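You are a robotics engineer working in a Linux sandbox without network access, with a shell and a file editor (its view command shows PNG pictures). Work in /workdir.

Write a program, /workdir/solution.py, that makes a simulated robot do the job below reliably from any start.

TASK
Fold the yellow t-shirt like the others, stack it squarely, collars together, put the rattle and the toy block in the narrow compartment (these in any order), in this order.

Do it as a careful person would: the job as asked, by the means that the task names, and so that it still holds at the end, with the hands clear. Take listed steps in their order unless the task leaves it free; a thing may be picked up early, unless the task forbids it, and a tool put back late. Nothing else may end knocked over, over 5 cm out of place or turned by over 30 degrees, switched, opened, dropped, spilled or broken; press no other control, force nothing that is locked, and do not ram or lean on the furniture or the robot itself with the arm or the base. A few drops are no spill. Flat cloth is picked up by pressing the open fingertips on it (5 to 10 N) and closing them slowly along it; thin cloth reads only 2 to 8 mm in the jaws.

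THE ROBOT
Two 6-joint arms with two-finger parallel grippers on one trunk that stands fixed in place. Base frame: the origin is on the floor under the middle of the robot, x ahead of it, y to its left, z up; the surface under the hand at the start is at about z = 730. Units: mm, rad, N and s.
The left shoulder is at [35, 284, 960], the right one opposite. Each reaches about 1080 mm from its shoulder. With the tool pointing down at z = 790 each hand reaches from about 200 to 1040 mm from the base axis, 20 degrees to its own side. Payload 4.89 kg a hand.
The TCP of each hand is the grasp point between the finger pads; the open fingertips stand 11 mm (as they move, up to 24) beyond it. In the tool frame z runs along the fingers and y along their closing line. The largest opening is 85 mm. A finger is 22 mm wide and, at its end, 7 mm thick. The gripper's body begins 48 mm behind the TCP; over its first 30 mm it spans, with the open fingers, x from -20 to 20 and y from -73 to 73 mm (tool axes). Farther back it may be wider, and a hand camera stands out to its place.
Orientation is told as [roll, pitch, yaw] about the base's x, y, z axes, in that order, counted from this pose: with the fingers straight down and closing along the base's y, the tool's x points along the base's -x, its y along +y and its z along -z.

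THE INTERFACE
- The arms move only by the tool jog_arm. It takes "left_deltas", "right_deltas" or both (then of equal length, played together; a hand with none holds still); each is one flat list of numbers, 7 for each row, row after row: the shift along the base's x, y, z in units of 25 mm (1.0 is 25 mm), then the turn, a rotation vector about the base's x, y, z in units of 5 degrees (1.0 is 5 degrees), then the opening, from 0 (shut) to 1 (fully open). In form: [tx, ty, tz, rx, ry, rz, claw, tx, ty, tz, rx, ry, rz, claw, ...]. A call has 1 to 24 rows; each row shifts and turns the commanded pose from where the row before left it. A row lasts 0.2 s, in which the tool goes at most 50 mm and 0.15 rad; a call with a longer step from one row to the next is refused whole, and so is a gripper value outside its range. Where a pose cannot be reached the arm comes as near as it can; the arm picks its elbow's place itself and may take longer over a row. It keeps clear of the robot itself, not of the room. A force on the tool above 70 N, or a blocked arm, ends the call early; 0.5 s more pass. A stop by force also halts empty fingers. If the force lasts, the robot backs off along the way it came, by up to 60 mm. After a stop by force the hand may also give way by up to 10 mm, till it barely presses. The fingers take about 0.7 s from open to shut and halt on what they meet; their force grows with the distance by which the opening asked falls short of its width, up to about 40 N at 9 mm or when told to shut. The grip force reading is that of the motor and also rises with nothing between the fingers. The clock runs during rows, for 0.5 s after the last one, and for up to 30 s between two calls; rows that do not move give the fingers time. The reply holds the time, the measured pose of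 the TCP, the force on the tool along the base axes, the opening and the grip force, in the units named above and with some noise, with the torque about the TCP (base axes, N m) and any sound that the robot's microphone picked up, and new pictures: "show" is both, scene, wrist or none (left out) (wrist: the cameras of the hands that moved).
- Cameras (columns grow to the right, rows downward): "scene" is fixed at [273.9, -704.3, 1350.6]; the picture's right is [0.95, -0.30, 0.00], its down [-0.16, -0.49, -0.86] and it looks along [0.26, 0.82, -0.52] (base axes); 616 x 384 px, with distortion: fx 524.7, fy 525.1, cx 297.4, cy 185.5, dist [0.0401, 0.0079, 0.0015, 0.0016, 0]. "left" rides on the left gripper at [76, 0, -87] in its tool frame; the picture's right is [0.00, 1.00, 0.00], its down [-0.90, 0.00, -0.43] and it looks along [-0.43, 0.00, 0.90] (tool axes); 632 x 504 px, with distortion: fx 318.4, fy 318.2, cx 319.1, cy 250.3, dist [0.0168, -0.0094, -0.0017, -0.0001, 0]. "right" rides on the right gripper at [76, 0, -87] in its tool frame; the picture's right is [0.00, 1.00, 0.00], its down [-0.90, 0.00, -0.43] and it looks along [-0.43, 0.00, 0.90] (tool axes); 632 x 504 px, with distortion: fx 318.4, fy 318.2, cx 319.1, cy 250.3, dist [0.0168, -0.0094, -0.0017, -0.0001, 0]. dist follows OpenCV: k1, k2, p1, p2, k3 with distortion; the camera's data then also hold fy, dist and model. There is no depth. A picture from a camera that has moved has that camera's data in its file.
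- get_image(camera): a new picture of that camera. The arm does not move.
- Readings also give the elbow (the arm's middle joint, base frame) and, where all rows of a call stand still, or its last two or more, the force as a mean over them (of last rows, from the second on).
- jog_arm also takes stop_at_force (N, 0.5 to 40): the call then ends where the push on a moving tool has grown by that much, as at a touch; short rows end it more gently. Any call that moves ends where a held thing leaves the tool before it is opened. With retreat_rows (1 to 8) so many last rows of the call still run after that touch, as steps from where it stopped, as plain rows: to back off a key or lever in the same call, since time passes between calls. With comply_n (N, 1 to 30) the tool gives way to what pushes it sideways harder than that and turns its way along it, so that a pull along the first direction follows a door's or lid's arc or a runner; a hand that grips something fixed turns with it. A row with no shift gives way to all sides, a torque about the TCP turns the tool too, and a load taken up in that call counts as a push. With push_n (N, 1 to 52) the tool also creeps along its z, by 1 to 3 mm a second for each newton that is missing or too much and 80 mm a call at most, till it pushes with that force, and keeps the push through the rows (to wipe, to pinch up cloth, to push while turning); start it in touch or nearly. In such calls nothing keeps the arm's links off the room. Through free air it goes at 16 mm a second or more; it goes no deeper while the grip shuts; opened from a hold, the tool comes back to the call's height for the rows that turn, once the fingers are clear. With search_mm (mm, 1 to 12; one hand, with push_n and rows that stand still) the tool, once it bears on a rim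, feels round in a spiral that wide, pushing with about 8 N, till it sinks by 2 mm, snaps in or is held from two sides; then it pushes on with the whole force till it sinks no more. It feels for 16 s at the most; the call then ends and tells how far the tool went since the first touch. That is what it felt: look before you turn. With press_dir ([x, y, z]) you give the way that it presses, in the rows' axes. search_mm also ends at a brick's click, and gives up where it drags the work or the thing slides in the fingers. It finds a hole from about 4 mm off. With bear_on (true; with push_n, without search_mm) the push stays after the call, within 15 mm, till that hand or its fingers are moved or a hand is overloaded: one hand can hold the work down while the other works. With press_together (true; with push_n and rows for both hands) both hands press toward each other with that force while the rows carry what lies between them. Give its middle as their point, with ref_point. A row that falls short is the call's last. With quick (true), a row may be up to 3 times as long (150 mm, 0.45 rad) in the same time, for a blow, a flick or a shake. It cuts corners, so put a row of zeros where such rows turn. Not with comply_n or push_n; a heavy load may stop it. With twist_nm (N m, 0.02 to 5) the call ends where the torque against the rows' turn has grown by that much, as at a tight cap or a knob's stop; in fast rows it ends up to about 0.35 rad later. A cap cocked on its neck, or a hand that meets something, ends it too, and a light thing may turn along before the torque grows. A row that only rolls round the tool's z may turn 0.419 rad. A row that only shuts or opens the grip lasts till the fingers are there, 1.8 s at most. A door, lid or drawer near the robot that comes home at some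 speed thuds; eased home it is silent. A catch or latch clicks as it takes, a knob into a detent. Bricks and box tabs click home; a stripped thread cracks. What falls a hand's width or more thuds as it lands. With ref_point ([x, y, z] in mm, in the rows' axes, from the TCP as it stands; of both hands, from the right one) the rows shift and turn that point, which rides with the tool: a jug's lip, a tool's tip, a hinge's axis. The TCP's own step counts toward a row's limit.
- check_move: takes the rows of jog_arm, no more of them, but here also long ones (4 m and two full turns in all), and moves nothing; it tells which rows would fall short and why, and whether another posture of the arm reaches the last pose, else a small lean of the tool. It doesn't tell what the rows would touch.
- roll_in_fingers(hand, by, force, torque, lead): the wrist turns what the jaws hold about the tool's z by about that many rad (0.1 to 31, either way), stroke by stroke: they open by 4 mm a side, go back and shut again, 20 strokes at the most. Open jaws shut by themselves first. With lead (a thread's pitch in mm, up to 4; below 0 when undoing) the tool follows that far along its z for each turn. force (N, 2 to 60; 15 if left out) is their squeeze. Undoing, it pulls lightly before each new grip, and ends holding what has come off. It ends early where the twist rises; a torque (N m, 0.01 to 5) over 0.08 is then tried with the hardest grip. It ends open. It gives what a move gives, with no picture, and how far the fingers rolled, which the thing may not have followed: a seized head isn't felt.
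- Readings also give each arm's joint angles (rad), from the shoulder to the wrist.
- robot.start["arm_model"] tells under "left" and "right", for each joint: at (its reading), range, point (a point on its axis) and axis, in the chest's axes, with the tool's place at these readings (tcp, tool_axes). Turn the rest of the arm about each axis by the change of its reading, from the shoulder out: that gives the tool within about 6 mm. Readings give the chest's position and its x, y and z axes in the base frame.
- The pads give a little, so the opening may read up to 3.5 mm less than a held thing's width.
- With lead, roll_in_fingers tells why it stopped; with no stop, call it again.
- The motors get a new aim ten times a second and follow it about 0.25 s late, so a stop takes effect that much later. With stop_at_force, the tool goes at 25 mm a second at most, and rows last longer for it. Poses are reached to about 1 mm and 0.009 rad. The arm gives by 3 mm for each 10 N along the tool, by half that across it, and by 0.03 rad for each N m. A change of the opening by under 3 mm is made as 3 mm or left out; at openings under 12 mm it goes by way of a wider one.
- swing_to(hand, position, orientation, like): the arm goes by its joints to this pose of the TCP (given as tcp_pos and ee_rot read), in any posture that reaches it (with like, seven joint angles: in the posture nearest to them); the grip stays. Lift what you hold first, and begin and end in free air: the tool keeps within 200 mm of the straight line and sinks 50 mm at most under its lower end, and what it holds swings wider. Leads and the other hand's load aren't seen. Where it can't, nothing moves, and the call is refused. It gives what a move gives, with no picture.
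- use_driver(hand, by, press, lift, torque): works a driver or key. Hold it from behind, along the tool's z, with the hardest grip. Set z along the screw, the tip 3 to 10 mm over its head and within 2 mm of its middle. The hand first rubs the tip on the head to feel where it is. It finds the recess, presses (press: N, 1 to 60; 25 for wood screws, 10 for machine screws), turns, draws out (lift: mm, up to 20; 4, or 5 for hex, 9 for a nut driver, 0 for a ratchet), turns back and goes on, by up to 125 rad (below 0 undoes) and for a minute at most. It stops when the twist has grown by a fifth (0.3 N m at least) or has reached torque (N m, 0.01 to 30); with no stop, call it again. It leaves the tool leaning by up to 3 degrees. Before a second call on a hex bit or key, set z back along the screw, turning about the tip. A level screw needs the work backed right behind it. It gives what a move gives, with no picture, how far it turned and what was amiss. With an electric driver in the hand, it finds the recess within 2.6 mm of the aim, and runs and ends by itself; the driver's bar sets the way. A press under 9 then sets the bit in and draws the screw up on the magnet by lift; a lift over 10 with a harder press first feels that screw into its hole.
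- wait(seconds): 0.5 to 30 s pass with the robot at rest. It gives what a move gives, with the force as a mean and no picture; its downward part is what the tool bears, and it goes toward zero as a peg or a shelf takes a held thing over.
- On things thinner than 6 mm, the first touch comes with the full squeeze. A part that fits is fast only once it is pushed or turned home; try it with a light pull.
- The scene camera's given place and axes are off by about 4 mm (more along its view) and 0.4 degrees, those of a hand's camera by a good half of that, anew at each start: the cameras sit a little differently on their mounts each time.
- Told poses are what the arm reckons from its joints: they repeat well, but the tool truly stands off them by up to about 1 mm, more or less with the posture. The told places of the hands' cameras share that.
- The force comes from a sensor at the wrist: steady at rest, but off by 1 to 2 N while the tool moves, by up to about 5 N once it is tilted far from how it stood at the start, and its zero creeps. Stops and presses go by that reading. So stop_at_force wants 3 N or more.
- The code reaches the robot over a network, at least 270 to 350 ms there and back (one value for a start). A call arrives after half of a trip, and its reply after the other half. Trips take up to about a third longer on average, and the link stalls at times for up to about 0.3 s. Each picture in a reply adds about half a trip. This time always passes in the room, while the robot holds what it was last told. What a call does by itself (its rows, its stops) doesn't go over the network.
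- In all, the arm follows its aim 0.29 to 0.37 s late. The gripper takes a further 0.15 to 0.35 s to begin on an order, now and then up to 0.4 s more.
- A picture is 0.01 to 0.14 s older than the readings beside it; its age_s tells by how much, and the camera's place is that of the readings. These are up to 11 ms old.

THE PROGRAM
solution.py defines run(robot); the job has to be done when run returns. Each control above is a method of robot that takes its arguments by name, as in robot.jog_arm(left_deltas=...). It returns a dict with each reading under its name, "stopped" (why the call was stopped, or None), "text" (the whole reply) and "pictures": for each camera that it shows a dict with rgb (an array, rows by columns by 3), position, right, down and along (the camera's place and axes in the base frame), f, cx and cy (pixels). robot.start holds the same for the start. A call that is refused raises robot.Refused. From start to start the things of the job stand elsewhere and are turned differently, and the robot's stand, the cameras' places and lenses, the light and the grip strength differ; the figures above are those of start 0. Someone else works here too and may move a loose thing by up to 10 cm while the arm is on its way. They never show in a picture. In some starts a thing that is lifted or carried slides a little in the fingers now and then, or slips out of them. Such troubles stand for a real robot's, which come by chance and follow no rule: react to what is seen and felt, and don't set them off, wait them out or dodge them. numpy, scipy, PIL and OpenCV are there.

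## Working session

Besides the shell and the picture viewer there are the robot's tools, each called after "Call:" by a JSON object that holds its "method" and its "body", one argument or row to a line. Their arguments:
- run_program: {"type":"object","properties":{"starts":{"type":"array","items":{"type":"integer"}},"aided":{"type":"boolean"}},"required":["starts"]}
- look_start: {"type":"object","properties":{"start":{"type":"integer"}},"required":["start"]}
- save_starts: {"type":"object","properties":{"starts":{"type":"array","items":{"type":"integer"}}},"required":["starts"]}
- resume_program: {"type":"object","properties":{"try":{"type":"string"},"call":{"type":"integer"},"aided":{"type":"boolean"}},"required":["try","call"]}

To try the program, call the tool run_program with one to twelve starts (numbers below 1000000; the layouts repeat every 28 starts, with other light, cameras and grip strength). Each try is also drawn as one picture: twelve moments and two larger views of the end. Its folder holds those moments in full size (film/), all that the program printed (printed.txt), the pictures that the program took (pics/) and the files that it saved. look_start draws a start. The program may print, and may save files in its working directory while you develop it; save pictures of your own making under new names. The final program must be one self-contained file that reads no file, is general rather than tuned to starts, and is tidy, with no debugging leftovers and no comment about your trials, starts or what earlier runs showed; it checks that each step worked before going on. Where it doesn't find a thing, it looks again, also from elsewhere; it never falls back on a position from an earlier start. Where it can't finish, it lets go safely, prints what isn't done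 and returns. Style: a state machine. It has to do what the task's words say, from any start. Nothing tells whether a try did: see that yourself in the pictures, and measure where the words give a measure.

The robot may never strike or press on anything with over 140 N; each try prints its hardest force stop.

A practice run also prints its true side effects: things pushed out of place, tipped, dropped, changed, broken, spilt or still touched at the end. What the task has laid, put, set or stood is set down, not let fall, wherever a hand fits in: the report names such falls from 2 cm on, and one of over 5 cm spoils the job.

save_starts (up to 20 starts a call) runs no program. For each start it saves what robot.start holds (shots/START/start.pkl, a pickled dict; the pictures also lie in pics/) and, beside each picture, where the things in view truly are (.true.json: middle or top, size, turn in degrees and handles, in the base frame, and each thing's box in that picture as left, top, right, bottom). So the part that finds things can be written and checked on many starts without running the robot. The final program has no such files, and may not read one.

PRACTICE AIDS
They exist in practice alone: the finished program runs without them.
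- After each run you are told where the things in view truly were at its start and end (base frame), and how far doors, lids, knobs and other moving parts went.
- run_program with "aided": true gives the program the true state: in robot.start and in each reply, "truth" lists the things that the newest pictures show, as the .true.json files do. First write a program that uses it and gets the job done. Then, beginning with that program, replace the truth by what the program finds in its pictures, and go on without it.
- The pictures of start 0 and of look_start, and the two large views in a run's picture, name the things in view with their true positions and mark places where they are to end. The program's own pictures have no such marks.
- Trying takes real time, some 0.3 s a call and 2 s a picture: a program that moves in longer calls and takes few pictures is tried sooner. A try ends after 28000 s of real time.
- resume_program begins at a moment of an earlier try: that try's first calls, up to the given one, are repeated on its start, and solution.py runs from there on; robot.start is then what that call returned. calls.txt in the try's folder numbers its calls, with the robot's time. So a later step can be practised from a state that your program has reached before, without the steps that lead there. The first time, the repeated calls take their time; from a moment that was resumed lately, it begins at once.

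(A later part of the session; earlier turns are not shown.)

```bash
cd /workdir && sed -n 1,300p src/70_job.py
```

```text
# ---------------------------------------------------------------- the job

State = enum.Enum("State", "SURVEY MAKE_ROOM INSPECT HANG TRAIL SPREAD LAY_FLAT FOLD_SIDES FOLD_HALF STACK "
                           "SMOOTH CHECK_STACK RETURN_TRAY PUT_TOYS DONE")
SPREADING = (State.INSPECT, State.HANG, State.TRAIL, State.SPREAD, State.LAY_FLAT)
FOLDING = (State.FOLD_SIDES, State.FOLD_HALF)
STACKING = (State.STACK, State.CHECK_STACK)
MOST_VISITS = collections.defaultdict(lambda: 12, {State.SURVEY: 4, State.INSPECT: 30})
SEARCH_POINTS = [(750, -250), (750, 200), (500, -250), (500, 200), (1000, -250), (1000, 200), (750, 600)]


class Job:
    """The state machine. Each state is the method of its name and returns the state that follows."""

    def __init__(self, robot):
        self.arms, self.visits, self.misses = Arms(robot), collections.Counter(), 0
        self.table = self.tray = self.tray_home = self.pile = self.places = None
        self.toys, self.toys_to_put, self.toys_carried = {}, list(TOY_SOLIDS), set()
        self.outline = self.shirt = self.shirt_at = self.shirt_level = None
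        self.sides_to_fold, self.stacked = [], False

    def run(self, state=State.SURVEY):
        while state is not State.DONE:
            self.visits[state] += 1
            if self.visits[state] > MOST_VISITS[state]:
                state = self.give_up(state)
                continue
            try:
                state = getattr(self, state.name.lower())()
                self.misses, self.arms.doubted_camera = 0, None
            except Setback as setback:
                state = self.recover(state, setback)
        self.finish()

    # ---- finding things

    def locate_tray(self, pictures=()):
        """Looks at the tray and the pile from above, searching for them if need be."""
        guesses = [self.pile.origin] if self.pile else [glimpse_pile(picture) for picture in pictures]
        for point in [guess for guess in guesses if guess is not None] + SEARCH_POINTS:
            for aim in ((70, 40), (70, 40), (110, 0)):
                picture = self.arms.look(np.add(point, aim), 440)
                glimpsed = glimpse_pile(picture)
                if glimpsed is None:
                    break
                pile = find_pile(picture, glimpsed) if distance(glimpsed, point) < 70 else None
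                tray = pile and find_tray(picture, [Frame(*pile.at(0, t), pile.angle) for t in (52, -52)], False)
                if tray:
                    self.pile, self.tray = pile, tray
                    return picture
                point = glimpsed
        raise NotFound("the tray with the pile isn't found")

    def locate_loaded_tray(self):
        """Looks at the tray while the yellow shirt may hide the pile."""
        shifts = Grid((20, 20), 100, 40).points.reshape(-1, 2)
        for aim in ((60, 60), (0, 0), (120, 150)):
            picture = self.arms.look(self.tray.origin + aim, 440)
            tray = find_tray(picture, [self.tray.moved(shift) for shift in shifts], self.shirt_level > TABLE)
            if tray:
                self.note_tray_at(tray)
                return picture
        raise NotFound("the tray isn't found")

    def note_tray_at(self, tray):
        if self.shirt_level > TABLE:
            self.shirt_at = tray.place(self.tray.local(self.shirt_at))
        self.pile, self.tray = self.pile_with(tray), tray

    def pile_with(self, tray):
        return Frame(*tray.place(self.tray.local(self.pile.origin)), self.pile.angle + tray.angle - self.tray.angle)

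    def narrow_side(self):
        return -np.sign(self.tray.local(self.pile.origin)[1])

    def can_pinch_at(self, point):
        """Whether the fingers meet nothing there but cloth and the table."""
        return point[0] > self.table.front + 16 and (np.abs(self.tray.local(point)) > (145, 185)).any()

    def on_free_table(self):
        outside_tray = self.table.room(self.table.under(self.tray))
        return lambda points: (self.table.inside(points) > 4) & (outside_tray(points) > 5)

    def locate_toy(self, name):
        near = [self.toys[name].origin] if name in self.toys else []
        around = [(self.table.front + u, self.tray.origin[1] + v) for u in (560, 330) for v in (380, 80, 620)]
        for point, height in [(point, 330) for point in near] + [(point, 470) for point in near + around]:
            picture = self.arms.look(np.add(point, (30, 0)), height)
            found = find_toys(picture, point, 400, self.on_free_table())
            self.toys.update({other: frame for other, (_, frame) in found.items()})
            if name in found:
                return
        raise NotFound(f"the {name} isn't found")

    def observe(self, ahead=110, thickness=3):
        """Finds the shirt's outline, with as many pictures as it takes to see all of it."""
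        grid = Grid(self.shirt_at, 480, 1.5)
        known, mask, flower = (np.zeros(grid.points.shape[:2], bool) for _ in range(3))
        aims = [self.shirt_at + shift for shift in ((ahead, 0), (100, -250), (100, 250), (330, 0), (-80, 0))]
        for _ in range(6):
            view = TopView(self.arms.look(aims.pop(0), 470), grid, self.shirt_level + thickness)
            mask |= view.shirt() & ~known
            flower |= view.flower() & ~known
            known |= view.seen
            hidden = grown(mask, 5) & ~known
            if hidden.sum() > 12:
                aims.insert(0, grid.points[part_with_most(hidden, hidden)].mean(0) + (70, 0))
            elif mask.any():
                self.outline = Outline(grid, part_with_most(closed(mask, 5), mask), flower)
                self.shirt_at = self.outline.centre
                return self.outline
            if not aims:
                break
        raise NotFound("the shirt isn't found")

    def planned(self, alternatives):
        """The best plan that the hands can get to; after misses, the next best."""
        plans = [plan for _, plan in ranked_plans(alternatives)
                 if self.arms.routes_to({hand: poses[0] for hand, poses in plan.items()}, parked=True)]
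        if not plans:
            raise Setback("the hands can't get there")
        return plans[self.misses // 2 % len(plans)]

    # ---- making room

    def survey(self):
        pictures = [self.arms.robot.start["pictures"][hand] for hand in ("right", "left")] if self.pile is None else []
        self.arms.measure_empty_width()
        pictures.append(self.locate_tray(pictures))
        self.tray_home = self.tray_home or self.tray
        for shift in ((-200, 100), (200, 300), (-200, 560), (200, 560)):
            pictures.append(self.arms.look(self.tray.origin + shift, 470))
        self.table = TableMap()
        for picture in pictures:
            self.table.add(picture)
        self.table.find_edges(self.tray)
        sightings = [(score, name, frame) for picture in pictures
                     for name, (score, frame) in find_toys(picture, self.tray.origin + (0, 250), 420, self.on_free_table()).items()]
        self.toys = {name: frame for _, name, frame in sorted(sightings, key=lambda sighting: sighting[0])}
        for name in TOY_SOLIDS:
            if name not in self.toys:
                self.locate_toy(name)
        self.table.settle(self.tray, self.toys.values())
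        if not self.table.cloth.any():
            raise NotFound("the yellow shirt isn't found")
        self.shirt_at, self.shirt_level = self.table.grid.points[self.table.cloth].mean(0), TABLE
        return State.MAKE_ROOM

    def toys_in(self, cells, margin):
        room = self.table.room(cells)
        return [name for name, toy in self.toys.items() if room(footprint(name, toy)).min() < margin]

    def cost_of_sliding(self, goal):
        """What it costs to slide the tray there, with the toys that have to give way; infinite if it can't go."""
        if goal is self.tray:
            return 0.0
        swept, corners = self.table.under(self.tray, goal), goal.place(TRAY[0][:, :2])
        on_table = self.table.front + 15 < corners[:, 0].min() and corners[:, 0].max() < self.table.back - 15
        if not on_table or (swept & self.table.taken).any() or not best_plan(tray_moves(self.tray, goal, self.narrow_side())):
            return math.inf
        plans = [self.plan_toy(name, self.toys[name].origin, None, self.toys) for name in self.toys_in(swept, 20)]
        return 1.2 + distance(goal.origin, self.tray.origin) / 300 + sum(1 + plan[0] / 3 if plan else math.inf for plan in plans)

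    def rearrange(self, tray, needed):
        """Takes the toys off the needed cells and out of the tray's way, and slides the tray to its place."""
        swept = self.table.under(self.tray, tray) & (tray is not self.tray)
        for name in sorted(self.toys, key=lambda name: self.toys[name].origin[0]):
            if name in self.toys_in(needed, 35) + self.toys_in(swept, 20):
                self.set_aside(name, needed | swept | self.table.cloth, self.toys[name].origin)
        if tray is not self.tray:
            self.slide_tray(tray)

    def make_room(self):
        """Chooses the places to work at, with the tray where it is or pushed back, and clears them."""
        if self.visits[State.MAKE_ROOM] > 1:
            self.locate_loaded_tray()
            for name in list(self.toys):
                with contextlib.suppress(Setback):
                    self.locate_toy(name)
        options = []
        for tray in [self.tray] + [Frame(*(self.tray_home.origin + (push, 0)), 0) for push in (50, 90, 120, 150, 175)]:
            sliding = self.cost_of_sliding(tray)
            if sliding < math.inf:
                room = self.table.room(self.table.taken | self.table.under(tray))
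                places = {kind: best_place(work, self.table, room, self.toys.values()) for kind, work in WORK.items()}
                options.append((1.5 * sliding + sum(cost for cost, _ in places.values()), tray, places))
        _, tray, places = min(options, key=lambda option: option[0])
        self.places = {kind: frame for kind, (_, frame) in places.items()}
        self.rearrange(tray, self.table.grid.drawn([self.places[kind].place(work.ground) for kind, work in WORK.items()]))
        return State.INSPECT

    def slide_tray(self, goal):
        plan = self.planned(tray_moves(self.tray, goal, self.narrow_side()))
        (hand, (hover, grip, end)), = plan.items()
        self.arms.travel({hand: hover}, opening=0.35)
        self.arms.follow({hand: [backed_off(grip, 30)]})
        blocked = self.arms.follow({hand: [grip]}, stop_at_force=8)
        if not blocked:
            self.arms.set_jaws([hand], [0.0, 0.0])
        if blocked or not 2 < self.arms.width(hand) < 12:
            self.arms.let_go([hand], 0.35)
            raise Missed("the tray's wall was missed")
        blocked = self.arms.follow({hand: [end]}, stop_at_force=18)
        self.arms.let_go([hand], 0.35)
        if blocked:
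            raise Setback("the tray doesn't slide")
        self.note_tray_at(goal)

    # ---- the toys

    def plan_toy(self, name, spot, ways, toys):
        def fits(hand, grip):
            arm, fingers = links(hand, grip), grip[:2] + np.outer([-44, 44], heading(grip[3] + math.pi / 2))
            return all(room(fingers).min() > 12 and clears(arm, room, height) for room, height in obstacles)

        table = self.table
        others = table.grid.drawn([footprint(other, toy) for other, toy in toys.items() if other != name])
        pile = table.grid.drawn([self.pile.place(box(PILE_LENGTH, PILE_WIDTH, 0, 0)[:, :2])])
        obstacles = [(table.room(table.under(self.tray)), 30), (table.room(table.taken | others), 50),
                     (table.room(pile), 90), (table.tall, 320)]
        return best_plan(toy_moves(name, toys[name], spot, ways, fits))

    def move_toy(self, name, spot, ways, floor):
        """Takes the toy to the spot and sets it down. Returns False if no hand can do that."""
        for _ in range(4):
            toy, plan = self.toys[name], self.plan_toy(name, spot, ways, self.toys)
            if plan is None:
                return False
            (hand, (hover, grip, lifted, over, down)), = plan[1].items()
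            self.arms.travel({hand: hover}, opening=1.0)
            found = find_toys(self.arms.picture(hand), toy.origin, 190, self.on_free_table(), wholly=False)
            if name in found:
                self.toys[name] = found[name][1]
            else:
                self.locate_toy(name)
                self.arms.travel({hand: hover}, opening=1.0)
            seen = self.toys[name]
            if distance(seen.origin, toy.origin) < 12 and abs(wrap(seen.angle - toy.angle, math.pi / 2)) < rad(12):
                grip[:2] += seen.origin - toy.origin
                break
        else:
            raise Setback(f"the {name} doesn't keep its place")
        self.arms.opening[hand] = 0.8
        self.arms.follow({hand: [backed_off(grip, 45)]})
        blocked = self.arms.follow({hand: [grip]}, stop_at_force=8)
        if not blocked:
            self.arms.set_jaws([hand], [0.0, 0.0])
        if blocked or not 20 < self.arms.width(hand) < 60:
            self.arms.let_go([hand], 0.8)
            raise Missed(f"the {name} was missed")
        self.toys_carried.add(name)
        self.carry_toy(name, hand, lifted, over)
        self.set_down(hand, raised(down, down[2] + floor - TABLE))
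        return True

    def carry_toy(self, name, hand, lifted, over):
        """Carries the toy low, and by feel near the tray: it may have sunk in the fingers."""
        way = np.linspace(lifted, over, 25)
        near_tray = self.table.room(self.table.under(self.tray))(way[:, :2]) < 75
        turned = way[np.argmax(near_tray) if near_tray.any() else -1]
        turned[3] = over[3]
        in_hand = Frame(*lifted[[0, 1, 3]]).local(self.toys[name].origin)
        angle = self.toys[name].angle - lifted[3]
        try:
            self.arms.carry({hand: [lifted, turned]}, pace=30)
            if near_tray.any() and self.arms.follow({hand: [over]}, pace=25, stop_at_force=4):
                self.arms.carry({hand: [turned]}, pace=30)
                self.set_down(hand, raised(turned, TOY_GRIP_Z - 4))
                raise Setback(f"the {name} met something on its way")
        finally:
            here = Frame(*self.arms.pose(hand)[[0, 1, 3]])
            self.toys[name] = Frame(*here.place(in_hand), here.angle + angle)

    def set_down(self, hand, pose):
        self.arms.follow({hand: [pose]}, stop_at_force=5)
        held = self.arms.width(hand)
        self.arms.let_go([hand], min(1.0, (held + 14) / 85))
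        if held < 8:
            raise Setback("the toy has slipped from the fingers")

    def set_aside(self, name, needed, near):
        """Puts the toy on a free spot, well in reach and close to near, where it doesn't block the other."""
        def in_reach(toys):
            return all(self.plan_toy(other, toy.origin, None, toys) for other, toy in toys.items() if other != name)

        points = self.table.grid.points[::3, ::3].reshape(-1, 2)
        free = self.table.room(self.table.taken | self.table.under(self.tray))(points) > 80
        free &= (self.table.room(needed)(points) > TOY_ROOM) & (self.table.inside(points) > 70)
        for other, toy in self.toys.items():
            free &= (other == name) | (np.linalg.norm(points - toy.origin, axis=1) > 125)
        points = points[free]
        cost = np.linalg.norm(points - near, axis=1) / 150 + np.minimum(*(reach_cost(hand, points) for hand in HANDS))
        spots = points[np.argsort(cost)]
        could_block = in_reach({other: toy for other, toy in self.toys.items() if other != name})
        while len(spots):
            blocks = could_block and not in_reach({**self.toys, name: Frame(*spots[0], self.toys[name].angle)})
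            if not blocks and self.move_toy(name, spots[0], None, TABLE):
                return
            spots = spots[np.linalg.norm(spots - spots[0], axis=1) > 50]
        raise Setback(f"there is no spot for the {name}")
```

```bash
cd /workdir && sed -n 300,600p src/70_job.py
```

```text
        raise Setback(f"there is no spot for the {name}")

    def put_toys(self):
        """Looks into the narrow compartment and fetches a toy that is still missing there."""
        picture = self.locate_loaded_tray()
        if distance(self.tray.origin, self.tray_home.origin) > 35 and self.visits[State.RETURN_TRAY] < 8:
            return State.RETURN_TRAY
        compartment = Frame(*self.tray.at(0, self.narrow_side() * COMPARTMENT_OFFSET), self.tray.angle)
        inside = {name: s for name, s in find_toys_in(picture, compartment).items() if name in self.toys_carried}
        self.toys = {name: toy for name, toy in self.toys.items() if name not in inside}
        self.toys_to_put = [name for name in dict.fromkeys(self.toys_to_put + list(TOY_SOLIDS)) if name not in inside]
        if not self.toys_to_put:
            return State.DONE
        name = self.toys_to_put[0]
        self.locate_toy(name)
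        end = -np.sign(sum(inside.values())) or (1 if name == "rattle" else -1)
        spot = compartment.at(end * (48 if name == "rattle" else 66), 0)
        ways = compartment.angle + np.radians([0, 180, 12, 168, -12, 192] if name == "rattle" else range(0, 360, 30))
        if self.move_toy(name, spot, ways, TRAY_FLOOR):
            return State.PUT_TOYS
        toy = self.toys[name]
        if name in self.toys_in(self.table.under(self.tray), 45) and not self.plan_toy(name, toy.origin, None, self.toys):
            self.rake_from_tray(name)
        else:
            self.set_aside(name, self.table.under(self.tray), self.tray.at(-150, self.narrow_side() * 270))
        return State.PUT_TOYS

    def rake_from_tray(self, name):
        """Pushes a toy away from the tray's wall, where the fingers don't fit round it."""
        (hand, (hover, start, end)), = self.planned(rake_moves(name, self.toys[name], self.tray)).items()
        self.arms.travel({hand: hover}, opening=0.0)
        self.arms.follow({hand: [backed_off(start, 35)]})
        blocked = self.arms.follow({hand: [start]}, stop_at_force=5) or self.arms.follow({hand: [end]}, stop_at_force=8)
        self.arms.lift_off([hand])
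        self.arms.set_jaws([hand], [1.0])
        if blocked:
            raise Missed(f"the {name} can't be pushed clear of the tray")

    # ---- spreading the shirt

    def inspect(self):
        outline = self.observe()
        misfit, self.shirt = outline.shoulders()
        if misfit > 6.5:
            self.shirt = None
            return State.HANG
        facing = math.cos(self.shirt.angle - self.places["flat"].angle)
        if outline.shows_print(self.shirt) != (facing < 0):
            return State.HANG
        misfit, whole = outline.whole(self.shirt)
        if misfit < 6 and distance(whole.at(170, 0), self.places["flat"].at(170, 0)) < 45 and facing > 0.95:
            self.shirt, self.sides_to_fold = whole, [-1, 1]
            return State.FOLD_SIDES
        return State.LAY_FLAT if best_plan(lay_flat_move(self.shirt, self.places["flat"])) else State.HANG

    def hang(self):
        """The right hand takes a corner: of a spread shirt, one that will bring its back to the top."""
        outline = self.outline

        def merit(corner):
            tip, _, sticks_out = corner
            if self.shirt is None:
                return sticks_out + (outline.centre[1] - tip[1]) / 1500 + distance(tip, outline.centre) / 3000
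            side = 1 if outline.shows_print(self.shirt) else -1
            return -min(distance(tip, self.shirt.at(s, side * t)) for s, t in (SLEEVE_TIP, (LENGTH, HALF_WIDTH)))

        grips = [(tip + 18 * heading(inward), inward, TABLE) for tip, inward, _ in sorted(outline.corners(), key=merit, reverse=True)]
        grips = [grip for grip in grips if self.can_pinch_at(grip[0])]
        on_pile = outline.points[(np.abs(self.pile.local(outline.points)) < 55).all(1)]
        if len(on_pile):
            grips.append((on_pile[np.argmax(outline.depth_at(on_pile))], self.pile.angle, PILE_TOP + 15))
        for hand in ("right", "left"):
            for grip, inward, level in grips:
                move = trail_move(hand, grip, inward, outline.centre, self.places["trail"], level)
                plan = best_plan([{hand: move}])
                if plan:
                    self.arms.pinch(plan[1])
                    self.drag_out(hand, plan[1][hand][2:])
                    return State.SPREAD
        raise Setback("no corner of the shirt is in reach")

    def drag_out(self, hand, poses):
        self.shirt_at, self.shirt_level = poses[1][:2], TABLE
        self.arms.carry({hand: poses[:3]}, rest=3)
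        self.shirt_at = self.places["trail"].origin
        self.arms.carry({hand: poses[3:]})

    def trail(self):
        """The one hand that holds the shirt drags it out anew."""
        hand = next(hand for hand in HANDS if self.arms.holds(hand))
        self.arms.park([OTHER[hand]])
        here = self.arms.pose(hand)
        move = trail_move(hand, here[:2], here[3] - SIDE[hand] * rad(117), here[:2], self.places["trail"], max(TABLE, here[2] - 110))
        way = move.from_grip(hand, pose_at(here, here[2], here[3]))
        if way is None:
            raise Setback("the shirt can't be dragged out from here")
        self.drag_out(hand, way[1])
        return State.SPREAD

    def spread(self):
        """The free hand takes the far end of the trail; if that is long enough, both spread the shirt."""
        holder = next(hand for hand in HANDS if self.arms.holds(hand))
        free, here = OTHER[holder], self.arms.pose(holder)
        outline = self.observe(ahead=60)
        reaches = np.linalg.norm(outline.rim - here[:2], axis=1)
        far = np.argmax(reaches)
        inward = outline.inward(24)[far]
        grip = outline.rim[far] + 17 * heading(inward)
        if reaches.min() > 130 or not self.can_pinch_at(grip):
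            self.release()
            raise Setback("the shirt doesn't trail from the hand")
        span = distance(grip, here) - 8
        place = self.places["spread"]
        held = spread_move(holder, here[:2], here[3] - SIDE[holder] * math.pi / 2, span, place).from_grip(holder, here)
        plan = held and agree({holder: [(held[0], [here, here] + held[1])],
                               free: spread_move(free, grip, inward, span, place).ways(free)})
        if span < 345 or not plan:
            self.arms.pinch(self.planned([{free: Carry(grip, inward, [], slack=rad(90), z=TABLE + 30)}]))
            self.arms.let_go([holder])
            return State.TRAIL
        self.arms.pinch({free: plan[1][free]})
        self.shirt_at = place.at(-90, 0)
        self.arms.carry({hand: poses[2:] for hand, poses in plan[1].items()})
        self.arms.let_go(HANDS)
        return State.INSPECT

    def lay_flat(self):
        plan = self.planned(lay_flat_move(self.shirt, self.places["flat"]))
        self.arms.pinch(plan)
        self.shirt_at = self.places["flat"].at(190, 0)
        self.arms.carry({hand: poses[2:4] for hand, poses in plan.items()}, rest=4)
        self.arms.carry({hand: poses[4:] for hand, poses in plan.items()})
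        self.arms.let_go(HANDS)
        return State.INSPECT

    # ---- folding and stacking

    def fold(self, alternatives, opening, pace):
        """Pinches the cloth, lays it over and wipes it flat."""
        plan, self.outline = self.planned(alternatives), None
        self.arms.pinch(plan, opening)
        self.arms.carry({hand: poses[2:-1] for hand, poses in plan.items()}, pace)
        self.arms.set_jaws(plan, [0.45] * 3)
        self.arms.follow({hand: poses[-1:] for hand, poses in plan.items()}, pace=20)
        self.arms.lift_off(plan)

    def fold_sides(self):
        side = self.sides_to_fold[0]
        self.fold(side_fold_move(self.outline or self.observe(), self.shirt, side), opening=0.35, pace=25)
        edge = abs(self.observe().across(self.shirt, 0, LENGTH)[side > 0])
        if edge > FOLDED_WIDTH / 2 + 18:
            raise Setback("the side didn't stay folded")
        self.sides_to_fold.pop(0)
        return State.FOLD_SIDES if self.sides_to_fold else State.FOLD_HALF

    def fold_half(self):
        strip, length, width = (self.outline or self.observe()).squared(self.shirt)
        if abs(length - LENGTH) > 25 or abs(width - FOLDED_WIDTH) > 24:
            raise Setback("the folded sides are untidy")
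        self.fold(half_fold_move(self.outline, strip), opening=0.4, pace=28)
        self.shirt, self.shirt_at = strip, strip.at(-85, 0)
        return State.STACK

    def packet(self):
        """Looks at the folded shirt. Returns its frame, which points to the fold, and its length."""
        self.shirt, length, width = self.observe(ahead=50, thickness=12).squared(self.shirt)
        if abs(length - FOLDED_LENGTH) > 26 or abs(width - FOLDED_WIDTH) > 26:
            raise Setback("the folded shirt has the wrong size")
        return self.shirt, length

    def stack(self):
        packet, length = self.packet()
        self.locate_tray()
        self.table.cloth = self.table.grid.drawn([self.outline.rim])
        options = []
        for tray in [self.tray] + [self.tray_home.moved((-x, y)) for x in (0, 60, 120) for y in (0, 60, 120)]:
            cost = self.cost_of_sliding(tray) + 1.2 * (distance(tray.origin, self.tray_home.origin) > 15)
            if cost < math.inf and not (self.table.under(self.tray, tray) & grown(self.table.cloth, 11)).any():
                plan = best_plan(stack_move(self.outline, packet, length, self.pile_with(tray)))
                options += [(cost + 1.3 * plan[0], tray)] if plan else []
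        if not options:
            raise Setback("the pile is out of reach")
        tray = min(options, key=lambda option: option[0])[1]
        if tray is not self.tray:
            self.rearrange(tray, self.table.cloth)
            self.locate_tray()
        self.lay_on_pile(packet, length, self.pile)
        return State.SMOOTH

    def lay_on_pile(self, packet, length, aim):
        plan = self.planned(stack_move(self.outline, packet, length, aim, self.shirt_level))
        self.arms.pinch(plan, opening=0.45, force=7)
        self.arms.carry({hand: poses[2:5] for hand, poses in plan.items()}, pace=30)
        self.arms.carry({hand: poses[5:6] for hand, poses in plan.items()}, pace=30, rest=5)
        self.shirt, self.shirt_at, self.shirt_level = aim.moved(0, math.pi), aim.origin, PILE_TOP
        self.table.cloth[:] = False
        self.arms.carry({hand: poses[6:] for hand, poses in plan.items()}, pace=25)
        self.arms.let_go(HANDS, 0.45)

    def smooth(self):
        for moves, opening in ((squaring_moves, 0.0), (patting_moves, 0.35)):
            (hand, poses), = self.planned(moves(self.pile)).items()
            self.arms.travel({hand: poses[2]}, opening)
            self.arms.follow({hand: poses[3:]}, pace=20)
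        self.arms.lift_off([hand])
        return State.CHECK_STACK

    def check_stack(self):
        """Measures the shirt against the pile; if its edges are off, it is lifted and laid again."""
        self.locate_loaded_tray()
        packet, length = self.packet()
        if not self.outline.shows_print(Frame(*packet.at(-length / 2, 0), packet.angle)):
            raise Setback("the shirt's front isn't on top")
        local = self.pile.local(self.outline.rim)
        edges_off = np.array([local.min(0), local.max(0)]) - np.outer([-0.5, 0.5], [PILE_LENGTH, PILE_WIDTH])
        turn_off = wrap(packet.angle + math.pi - self.pile.angle)
        patience = self.visits[State.CHECK_STACK] < 3
        if np.abs(edges_off).max() > (19 if patience else 24) or abs(turn_off) > rad(9 if patience else 12):
            self.lay_on_pile(packet, length, self.pile.moved(self.pile.origin - self.pile.place(edges_off.mean(0) / 2)))
            return State.SMOOTH
        self.stacked = True
        return State.RETURN_TRAY

    def return_tray(self):
        if self.visits[State.RETURN_TRAY] > 1:
            self.locate_loaded_tray()
        if distance(self.tray.origin, self.tray_home.origin) < 20:
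            return State.PUT_TOYS
        self.rearrange(self.tray_home, self.table.cloth)
        return State.RETURN_TRAY

    # ---- when something goes wrong

    def release(self):
        """Lowers whatever the hands hold until it rests, and lets go."""
        hands = [hand for hand in HANDS if self.arms.opening[hand] == 0]
        for hand in hands:
            pose = self.arms.pose(hand)
            low = leaned_into_reach(hand, raised(pose, min(pose[2], LAID)))
            with contextlib.suppress(Setback):
                if self.arms.holds(hand) and low is not None:
                    self.arms.follow({hand: [low]}, stop_at_force=5)
            with contextlib.suppress(Setback):
                self.arms.let_go([hand], 0.75)

    def recover(self, state, setback):
        """Tells the state from which the job goes on after a setback."""
        missed = isinstance(setback, Missed)
        self.misses += missed
        if isinstance(setback, NotFound):
            self.arms.doubted_camera = OTHER.get(self.arms.doubted_camera, "right")
        if state in SPREADING and state is not State.TRAIL and sum(self.arms.holds(hand) for hand in HANDS) == 1:
            return state if missed else State.TRAIL
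        self.release()
        if state is State.PUT_TOYS:
            self.toys_to_put.reverse()
        if state in SPREADING:
            return State.INSPECT
        if state is State.SMOOTH:
            return State.CHECK_STACK
        if state in FOLDING + STACKING and missed or state in STACKING and isinstance(setback, NotFound):
            return state
        if state in FOLDING:
            return State.INSPECT
        return State.MAKE_ROOM if state in STACKING else state

    def give_up(self, state):
        """Leaves out what can't be done, and goes on with what is left."""
        self.release()
        if state in (State.SURVEY, State.PUT_TOYS):
            return State.DONE
        return State.PUT_TOYS if state is State.RETURN_TRAY else State.RETURN_TRAY

    def finish(self):
        with contextlib.suppress(Setback):
            self.arms.park(HANDS)
        undone = ([] if self.stacked else ["folding and stacking the shirt"]) + [f"putting the {name} away" for name in self.toys_to_put]
        print("Not done: " + ", ".join(undone) if undone else "The job is done.")


def run(robot):
    Job(robot).run()
```

Call:
{"method": "resume_program", "body": {
  "try": "039_start467",
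  "call": 112
}}

```text
start 467: the program ran to its end; ended at 412 s after 26 calls; force stops 0; side effects: gift tray was pushed out of place; picture: runs/040_start467/film.png
truly, at the start (base frame, mm): baby t-shirt middle [620.0, -177.0, 753.0], its own corners (two of the hem, then the upper outer ends) [[683.0, -139.0, 765.0], [638.0, -284.0, 732.0], [524.0, -161.0, 731.0], [673.0, -115.0, 757.0]], the middle of its top edge [684.0, -128.0, 732.0], 25% lying open; rattle middle [866.0, 21.0, 748.0], turned 0.0 degrees; narrow compartment top [894.0, -198.0, 735.0], turned -79.0 degrees; toy block middle [1074.0, 181.0, 750.0], turned 163.0 degrees; napkin middle [613.0, 448.0, 748.0], its own corners [[639.0, 469.0, 731.0], [676.0, 403.0, 769.0], [611.0, 411.0, 781.0], [596.0, 537.0, 731.0]], 15% lying open
truly, at the end (base frame, mm): baby t-shirt middle [796.0, -300.0, 788.0], its own corners (two of the hem, then the upper outer ends) [[858.0, -247.0, 779.0], [866.0, -315.0, 783.0], [829.0, -271.0, 795.0], [825.0, -350.0, 777.0]], the middle of its top edge [891.0, -300.0, 777.0], 30% lying open; rattle middle [880.0, 234.0, 748.0], turned 0.0 degrees; narrow compartment top [775.0, -137.0, 735.0], turned -79.0 degrees; toy block middle [1074.0, 181.0, 750.0], turned 163.0 degrees; tealight holder middle [570.0, 700.0, 741.0], turned -90.0 degrees
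```

```bash
cd /workdir && ls runs/040_start467 && cat runs/040_start467/log.txt | tail -30; cat tools/oc.py; tools/oc.py 2 130 'o*' 040_start467
```

```text
calls.txt
film
film.png
log.txt
o00_smooth.png
o01_smooth.png
o02_check_stack.png
pics
printed.txt
s112_SMOOTH.bin
s127_CHECK_STACK.bin
s138_RETURN_TRAY.bin
solution.py
vF137.png
vL134.png
== SMOOTH call 112 t=325 real 0
    outline [ 809. -296.] area 26710 pic 1
    outline [ 808. -295.] area 26525 pic 2
== CHECK_STACK call 127 t=383 real 99
    outline [ 806. -296.] area 27650 pic 4
    squared  (F(811 -295 189) 190.6 176.3)
    shows_print  True
RESULT edges [-6. -9.  9.  3.] turn -5.1
== RETURN_TRAY call 138 t=412 real 124
stopped (dev)
end call 138 t=412 real 124
#!/usr/bin/env python3
# oc.py scale crop pattern run...  : centre crops of observations, one row per run
import sys,glob,cv2,numpy as np,os
sc=float(sys.argv[1]);c=int(sys.argv[2]);pat=sys.argv[3];rows=[]
for r in sys.argv[4:]:
    ims=[]
    for f in sorted(sum((glob.glob(f'/workdir/runs/{r}/{p}') for p in pat.split(',')),[])):
        im=cv2.imread(f);h=im.shape[0]//2;im=im[max(0,h-c):h+c,max(0,h-c):h+c] if c else im
        im=cv2.resize(im,None,fx=sc,fy=sc,interpolation=cv2.INTER_AREA if sc<1 else cv2.INTER_CUBIC)
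        cv2.putText(im,r.split('start')[1]+' '+os.path.basename(f)[:7],(2,11),0,0.4,(255,255,255),1);ims.append(im)
    if ims: rows.append(np.hstack(ims))
W=max(r.shape[1] for r in rows);rows=[cv2.copyMakeBorder(r,0,0,0,W-r.shape[1],0) for r in rows]
n=max(1,1800//W)
while len(rows)%n: rows.append(rows[0]*0)
cv2.imwrite('/workdir/tmp/a.png',np.vstack([np.hstack(rows[i:i+n]) for i in range(0,len(rows),n)]))
```

View /workdir/tmp/a.png

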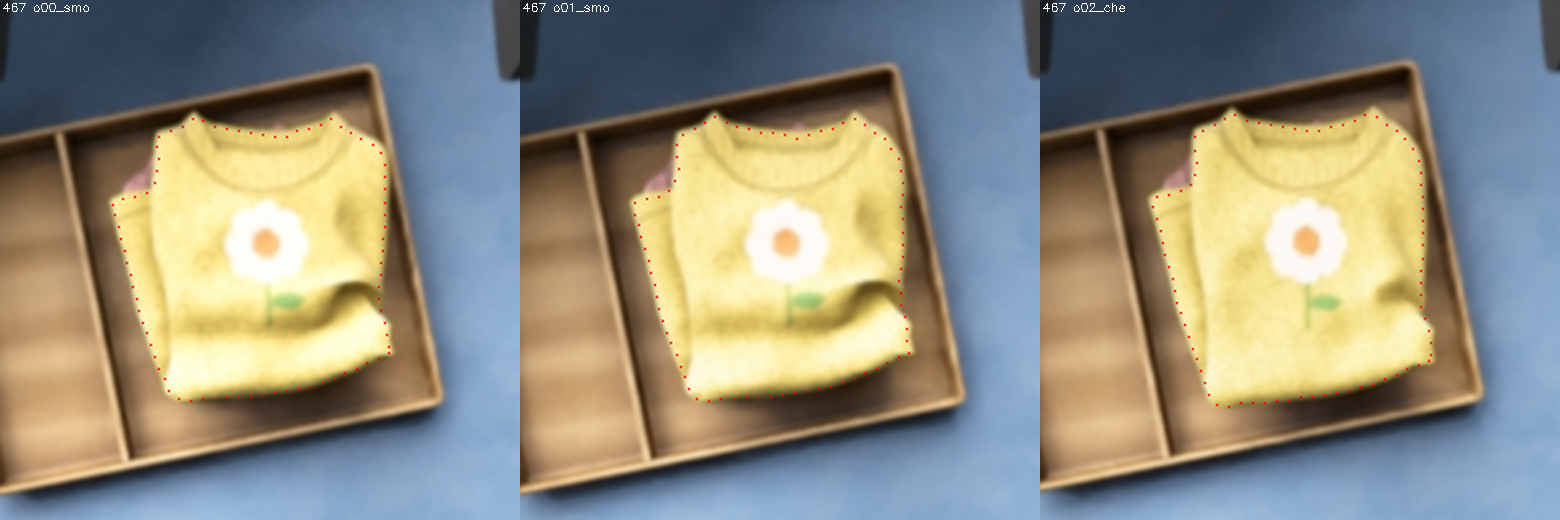

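```bash
cd /workdir && cat tmp/m1.py; python3 tmp/m1.py 039_start455 039_start463 039_start467 039_start469 039_start475 039_start465; cat src/50_shirt.py
```

```text
import sys,glob,cv2,numpy as np
cols=[]
for r in sys.argv[1:]:
    ims=[]
    for pat,hy,hx in (('o*fold_sides*',150,85),('o*_stack.png',85,85),('o*check_stack*',85,85)):
        fs=[f for f in sorted(glob.glob(f'/workdir/runs/{r}/{pat}')) if ('check' in f)==('check' in pat)]
        if not fs: break
        im=cv2.imread(fs[-1]);h=im.shape[0]//2;im=im[h-hy:h+hy,h-hx:h+hx].copy();cv2.putText(im,r.split('start')[1],(2,11),0,0.4,(255,255,255),1);ims.append(im)
    else: cols.append(np.vstack(ims))
n=int(np.ceil(len(cols)/np.ceil(len(cols)/12)))
while len(cols)%n: cols.append(cols[0]*0)
cv2.imwrite('/workdir/tmp/a.png',np.vstack([np.hstack(cols[i:i+n]) for i in range(0,len(cols),n)]))
# ---------------------------------------------------------------- the shirt's shape

def traced(corners, step):
    """Points at even steps along the line through the corners."""
    run = np.r_[0, np.cumsum(np.linalg.norm(np.diff(corners, axis=0), axis=1))]
    stations = np.linspace(0, run[-1], max(2, round(run[-1] / step) + 1))
    return np.c_[np.interp(stations, run, corners[:, 0]), np.interp(stations, run, corners[:, 1])]


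def mirrored(half):
    return np.vstack([half[::-1] * [1, -1], half])


def depth_field(grid, mask):
    """How far each cell lies inside the mask; below 0 outside."""
    return grid.cell * (ndimage.distance_transform_edt(mask) - ndimage.distance_transform_edt(~mask) + 0.5 - mask)


# In the shirt's frame s runs from the tips of the collar to the hem.
LENGTH, HALF_WIDTH = 346.0, 126.0
SLEEVE_TIP = (92.0, 205.0)
HALF_PATTERN = np.array([(10, 0), (8, 22), (0, 44), (12, 50), (40, 110), SLEEVE_TIP, (160, 164), (149, 130),
                         (LENGTH, HALF_WIDTH), (LENGTH, 0)])
PATTERN = mirrored(HALF_PATTERN)
SHOULDER_LINE = traced(mirrored(np.vstack([HALF_PATTERN[:5], (51, 130)])), 5)
BODY_LINE = traced(np.array([(190, -129), (LENGTH, -HALF_WIDTH), (LENGTH, HALF_WIDTH), (190, 129)]), 10)
PATTERN_GRID = Grid((170, 0), 500, 2.0)
PATTERN_DEPTH = depth_field(PATTERN_GRID, cv2.fillPoly(np.zeros((500, 500), np.uint8),
                                                       [PATTERN_GRID.index(PATTERN).round().astype(np.int32)], 1) > 0)


class Outline:
    """The shirt as it is seen from above."""

    def __init__(self, grid, mask, flower):
        self.grid, self.mask = grid, mask
        self.points, self.flower = grid.points[mask], grid.points[mask & flower]
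        self.centre, self.area = self.points.mean(0), mask.sum() * grid.cell ** 2
        self.depth = depth_field(grid, mask)
        contours = cv2.findContours(mask.astype(np.uint8), cv2.RETR_EXTERNAL, cv2.CHAIN_APPROX_NONE)[0]
        rim = ndimage.gaussian_filter1d(max(contours, key=len)[:, 0].astype(float), 1.0, axis=0, mode="wrap")
        self.rim = traced(grid.corner + grid.cell * np.vstack([rim, rim[:1]]), 2.0)[:-1]

    def depth_at(self, points):
        return self.grid.sample(self.depth, points)

    def inward(self, span):
        """At each point of the rim, the direction that halves its corner, with arms of this span."""
        chord = np.roll(self.rim, -round(span / 2), 0) - np.roll(self.rim, round(span / 2), 0)
        return np.arctan2(-chord[:, 0], chord[:, 1])

    def corners(self):
        """(tip, inward direction, how far it sticks out: 0 to 1) of the outline's points."""
        def bare_share(radius):
            kernel = disc(2 * radius / self.grid.cell).astype(np.float32)
            return 1 - self.grid.sample(cv2.filter2D(self.mask.astype(np.float32), -1, kernel / kernel.sum()), self.rim)

        sharp, lonely = bare_share(16), bare_share(45)
        peaks = (sharp == ndimage.maximum_filter1d(sharp, 17, mode="wrap")) & (sharp > 0.6)
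        return list(zip(self.rim[peaks], self.inward(20)[peaks], ((sharp + lonely) / 2)[peaks]))

    def misfits(self, place, line):
        frame = Frame(*place)
        beyond = np.minimum(PATTERN_GRID.sample(PATTERN_DEPTH, frame.local(self.rim[::12])) + 12, 0)
        return np.r_[self.depth_at(frame.place(line)), beyond / 4] / math.sqrt(len(line))

    def fitted(self, line, guesses):
        """(misfit in mm, Frame) of the best match of this part of the pattern with the rim."""
        distinct = []
        for guess in sorted(guesses, key=lambda place: np.abs(self.misfits(place, line)).sum()):
            if len(distinct) < 10 and all(distance(guess, other) > 15 for other in distinct):
                distinct.append(guess)
        fits = [optimize.least_squares(self.misfits, guess, args=(line,), loss="soft_l1", f_scale=0.4,
                                       x_scale=[1, 1, 0.01], max_nfev=30) for guess in distinct]
        best = min(fits, key=lambda fit: fit.cost)
        return np.linalg.norm(best.fun), Frame(*best.x)

    def shoulders(self):
        """(misfit, the shirt's frame) as told by the collar and the shoulders alone."""
        return self.fitted(SHOULDER_LINE, [[*(dip - 10 * heading(way)), way]
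                                           for dip, inward in zip(self.rim[::2], self.inward(90)[::2])
                                           for way in inward + np.array([-0.2, 0, 0.2])])

    def whole(self, frame):
        """(misfit, the shirt's frame) as told by all its edges but the sleeves'."""
        return self.fitted(np.vstack([SHOULDER_LINE[6:-6:2], BODY_LINE]), [[*frame.origin, frame.angle]])

    def shows_print(self, frame):
        s, t = frame.local(self.flower).T
        return ((s > 50) & (s < 190) & (np.abs(t) < 60)).sum() * self.grid.cell ** 2 > 40

    def across(self, frame, first, last):
        """The right and the left edge between two stations along the frame."""
        s, t = frame.local(self.rim).T
        band = t[(s > first) & (s < last)]
        if len(band) < 4:
            raise Setback("the shirt isn't where it was laid")
        return band.min(), band.max()

    def along(self, frame, right, left):
        """The near and the far edge between two lines along the frame."""
        return self.across(frame.moved(0, -math.pi / 2), -left, -right)

    def squared(self, frame):
        """(frame, length, width) of the folded shirt; the frame stands at its middle, turned to its sides."""
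        for _ in range(2):
            near, far = self.along(frame, -55, 55)
            stations = np.linspace(near + 45, min(far - 25, near + 250), 9)
            edges = np.array([self.across(frame, s - 8, s + 8) for s in stations])
            slope, shift = np.polyfit(stations - (near + far) / 2, edges.mean(1), 1)
            frame = Frame(*frame.at((near + far) / 2, shift), frame.angle + slope)
        return frame, far - near, np.ptp(frame.local(self.rim)[:, 1])
```

View /workdir/tmp/a.png

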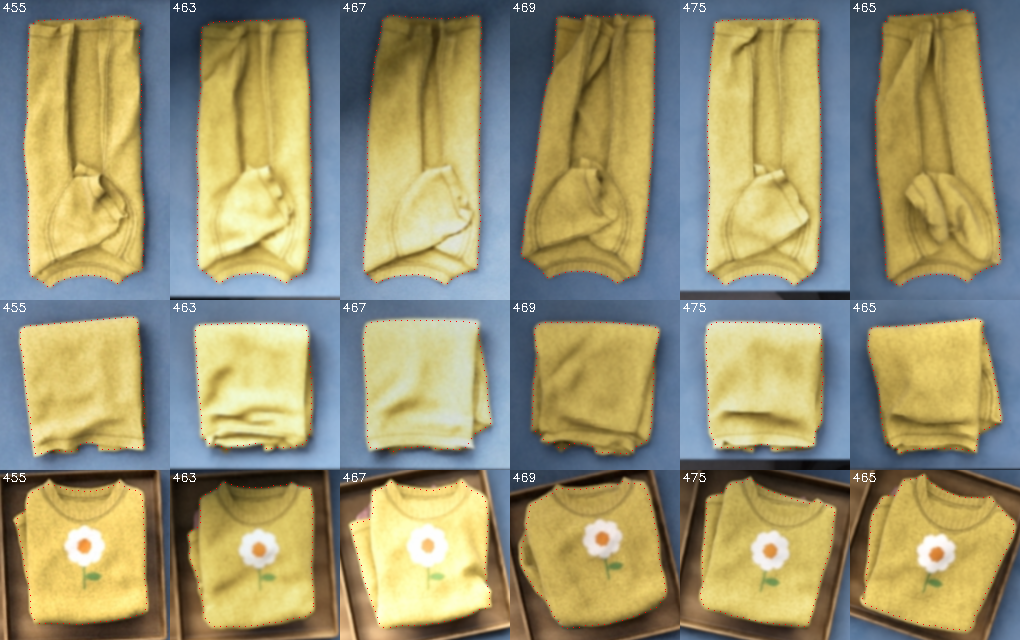

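```bash
cd /workdir && diff <(sed -n '1,/^def run(robot)/p' bak/sol_038.py) <(sed -n '1,/^def run(robot)/p' runs/039_start467/solution.py); echo ======; diff <(sed -n '1,/^def run(robot)/p' runs/039_start467/solution.py) <(cat src/[1-9]0_*.py | sed -n '1,/^def run(robot)/p'); python3 tmp/m1.py $(ls runs | grep ^038)
```

```text
28a29,32
> class NotFound(Setback):
>     """The pictures don't show the thing, so the next look is taken with another camera."""
> 
> 
211c215
< def viewpoint(hand, point, height, yaw=0.0):
---
> def viewpoint(hand, point, height):
215c219
<         for way in (yaw, (yaw + azimuth) / 2, azimuth):
---
>         for way in (0.0, azimuth / 2, azimuth):
220c224
<                 return tilt + 0.5 * abs(way - yaw), pose
---
>                 return tilt + 0.5 * abs(way), pose
320a325
>         self.doubted_camera = None
423,427c428,433
<     def look(self, point, height=440.0, yaw=0.0, hands=HANDS):
<         """A picture of the point, taken by the free hand that sees it best."""
<         views = {hand: viewpoint(hand, np.asarray(point, float), height, yaw) for hand in hands if not self.holds(hand)}
<         views = {hand: view for hand, view in views.items() if view}
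<         if not views:
---
>     def look(self, point, height=440.0):
>         """A picture of the point, taken by the free hand that sees it best, unless its camera is in doubt."""
>         views = {hand: viewpoint(hand, np.asarray(point, float), height) for hand in HANDS if not self.holds(hand)}
>         costs = {hand: view[0] + abs(distance(point, SHOULDER[hand]) - 550) / 2000 + 0.6 * (hand == self.doubted_camera)
>                  for hand, view in views.items() if view}
>         if not costs:
429c435
<         hand = min(views, key=lambda hand: views[hand][0] + abs(distance(point, SHOULDER[hand]) - 550) / 2000)
---
>         hand = min(costs, key=costs.get)
744c750
<             raise Setback("the table isn't seen")
---
>             raise NotFound("the table isn't seen")
887c893
< FOLDED_LENGTH, FOLDED_WIDTH = 174.0, 160.0
---
> FOLDED_LENGTH, FOLDED_WIDTH = 170.0, 160.0
972c978
<         top, far = PILE_TOP + hang + 24, length / 2 + 10
---
>         top, far = PILE_TOP + hang + 24, length / 2 + 5
974c980
<         stops += [(pile.at(a, side * 59), z, turn) for a, z in way]
---
>         stops += [(pile.at(a, side * 59 + 3), z, turn) for a, z in way]
1026c1032
< TOY_GRIP_Z, TOY_LIFT = TABLE + 27, 46.0
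---
> TOY_GRIP_Z, TOY_LIFT = TABLE + 27, 44.0
1081c1087
<         self.toys, self.toys_to_put = {}, list(TOY_SOLIDS)
---
>         self.toys, self.toys_to_put, self.toys_carried = {}, list(TOY_SOLIDS), set()
1092c1098,1099
<                 state, self.misses = getattr(self, state.name.lower())(), 0
---
>                 state = getattr(self, state.name.lower())()
>                 self.misses, self.arms.doubted_camera = 0, None
1114c1121
<         raise Setback("the tray with the pile isn't found")
---
>         raise NotFound("the tray with the pile isn't found")
1125c1132
<         raise Setback("the tray isn't found")
---
>         raise NotFound("the tray isn't found")
1155c1162
<         raise Setback(f"the {name} isn't found")
---
>         raise NotFound(f"the {name} isn't found")
1176c1183
<         raise Setback("the shirt isn't found")
---
>         raise NotFound("the shirt isn't found")
1207c1214
<             raise Setback("the yellow shirt isn't found")
---
>             raise NotFound("the yellow shirt isn't found")
1312a1320
>         self.toys_carried.add(name)
1369c1377
<         inside = find_toys_in(picture, compartment)
---
>         inside = {name: s for name, s in find_toys_in(picture, compartment).items() if name in self.toys_carried}
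1568a1577
>         self.locate_loaded_tray()
1607a1617,1618
>         if isinstance(setback, NotFound):
>             self.arms.doubted_camera = OTHER.get(self.arms.doubted_camera, "right")
1617c1628
<         if state in FOLDING + STACKING and missed:
---
>         if state in FOLDING + STACKING and missed or state in STACKING and isinstance(setback, NotFound):
======
883c883
<             stations = np.linspace(near + 45, far - 25, 9)
---
>             stations = np.linspace(near + 45, min(far - 25, near + 250), 9)
893c893
< FOLDED_LENGTH, FOLDED_WIDTH = 170.0, 160.0
---
> FOLDED_LENGTH, FOLDED_WIDTH = 174.0, 160.0
954c954
<     """Folds the hem over to the shoulders."""
---
>     """Folds the hem over to the shoulders, or as near to them as the trunk lets the hands come."""
958,965c958,964
<     carries = {}
<     for hand, side in SIDE.items():
<         t = (right + left) / 2 + side * apart
<         s = outline.along(strip, t - 12, t + 12)[1] - 9
<         start, end = strip.at(s, t), strip.at(2 * (collar + FOLDED_LENGTH) + 25 - s, side * apart)
<         wipe = np.clip(end[0] - TRUNK_FRONT - 72, 0, 35)
<         carries[hand] = Carry(start, strip.angle, fold_stops(start, end, PEAK, 115, TABLE + 45, wipe), z=TABLE + 31)
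<     return [carries]
---
>     ts = (right + left) / 2 + np.array([apart, -apart])
>     grips = np.array([(outline.along(strip, t - 12, t + 12)[1] - 9, t) for t in ts])
>     ends = strip.place(grips * [-1, 1] + [2 * (collar + FOLDED_LENGTH) + 25, 0])
>     room = ends[:, 0].min() - TRUNK_FRONT - 72
>     ends += max(0, -room) * heading(strip.angle)
>     return [{hand: Carry(start, strip.angle, fold_stops(start, end, PEAK, 115, TABLE + 45, np.clip(room, 0, 35)), z=TABLE + 31)
>              for hand, start, end in zip(HANDS, strip.place(grips), ends)}]
984a984,995
> def squaring_moves(pile):
>     """Nudges the stacked shirt in from both sides with the shut fingers, until it is flush with the pile."""
>     low, high, flush = PILE_TOP + 17, PILE_TOP + 75, PILE_WIDTH / 2 + 6
>     stops = []
>     for side, stations in ((1, (-55, 0, 35, 65)), (-1, (65, 35, 0, -55))):
>         out = side * (flush + 32)
>         stops += [(pile.at(stations[0], out), high)]
>         stops += [(pile.at(s, t), low) for s in stations for t in (out, side * flush, out)]
>         stops += [(pile.at(stations[-1], out), high)]
>     return [{hand: Carry(pile.origin, pile.angle + math.pi / 2, stops, 0, high, rad(40), rad(12))} for hand in HANDS]
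> 
> 
1569,1571c1580,1583
<         (hand, poses), = self.planned(patting_moves(self.pile)).items()
<         self.arms.travel({hand: poses[0]}, opening=0.35)
<         self.arms.follow({hand: poses[2:]}, pace=20)
---
>         for moves, opening in ((squaring_moves, 0.0), (patting_moves, 0.35)):
>             (hand, poses), = self.planned(moves(self.pile)).items()
>             self.arms.travel({hand: poses[2]}, opening)
>             self.arms.follow({hand: poses[3:]}, pace=20)
```

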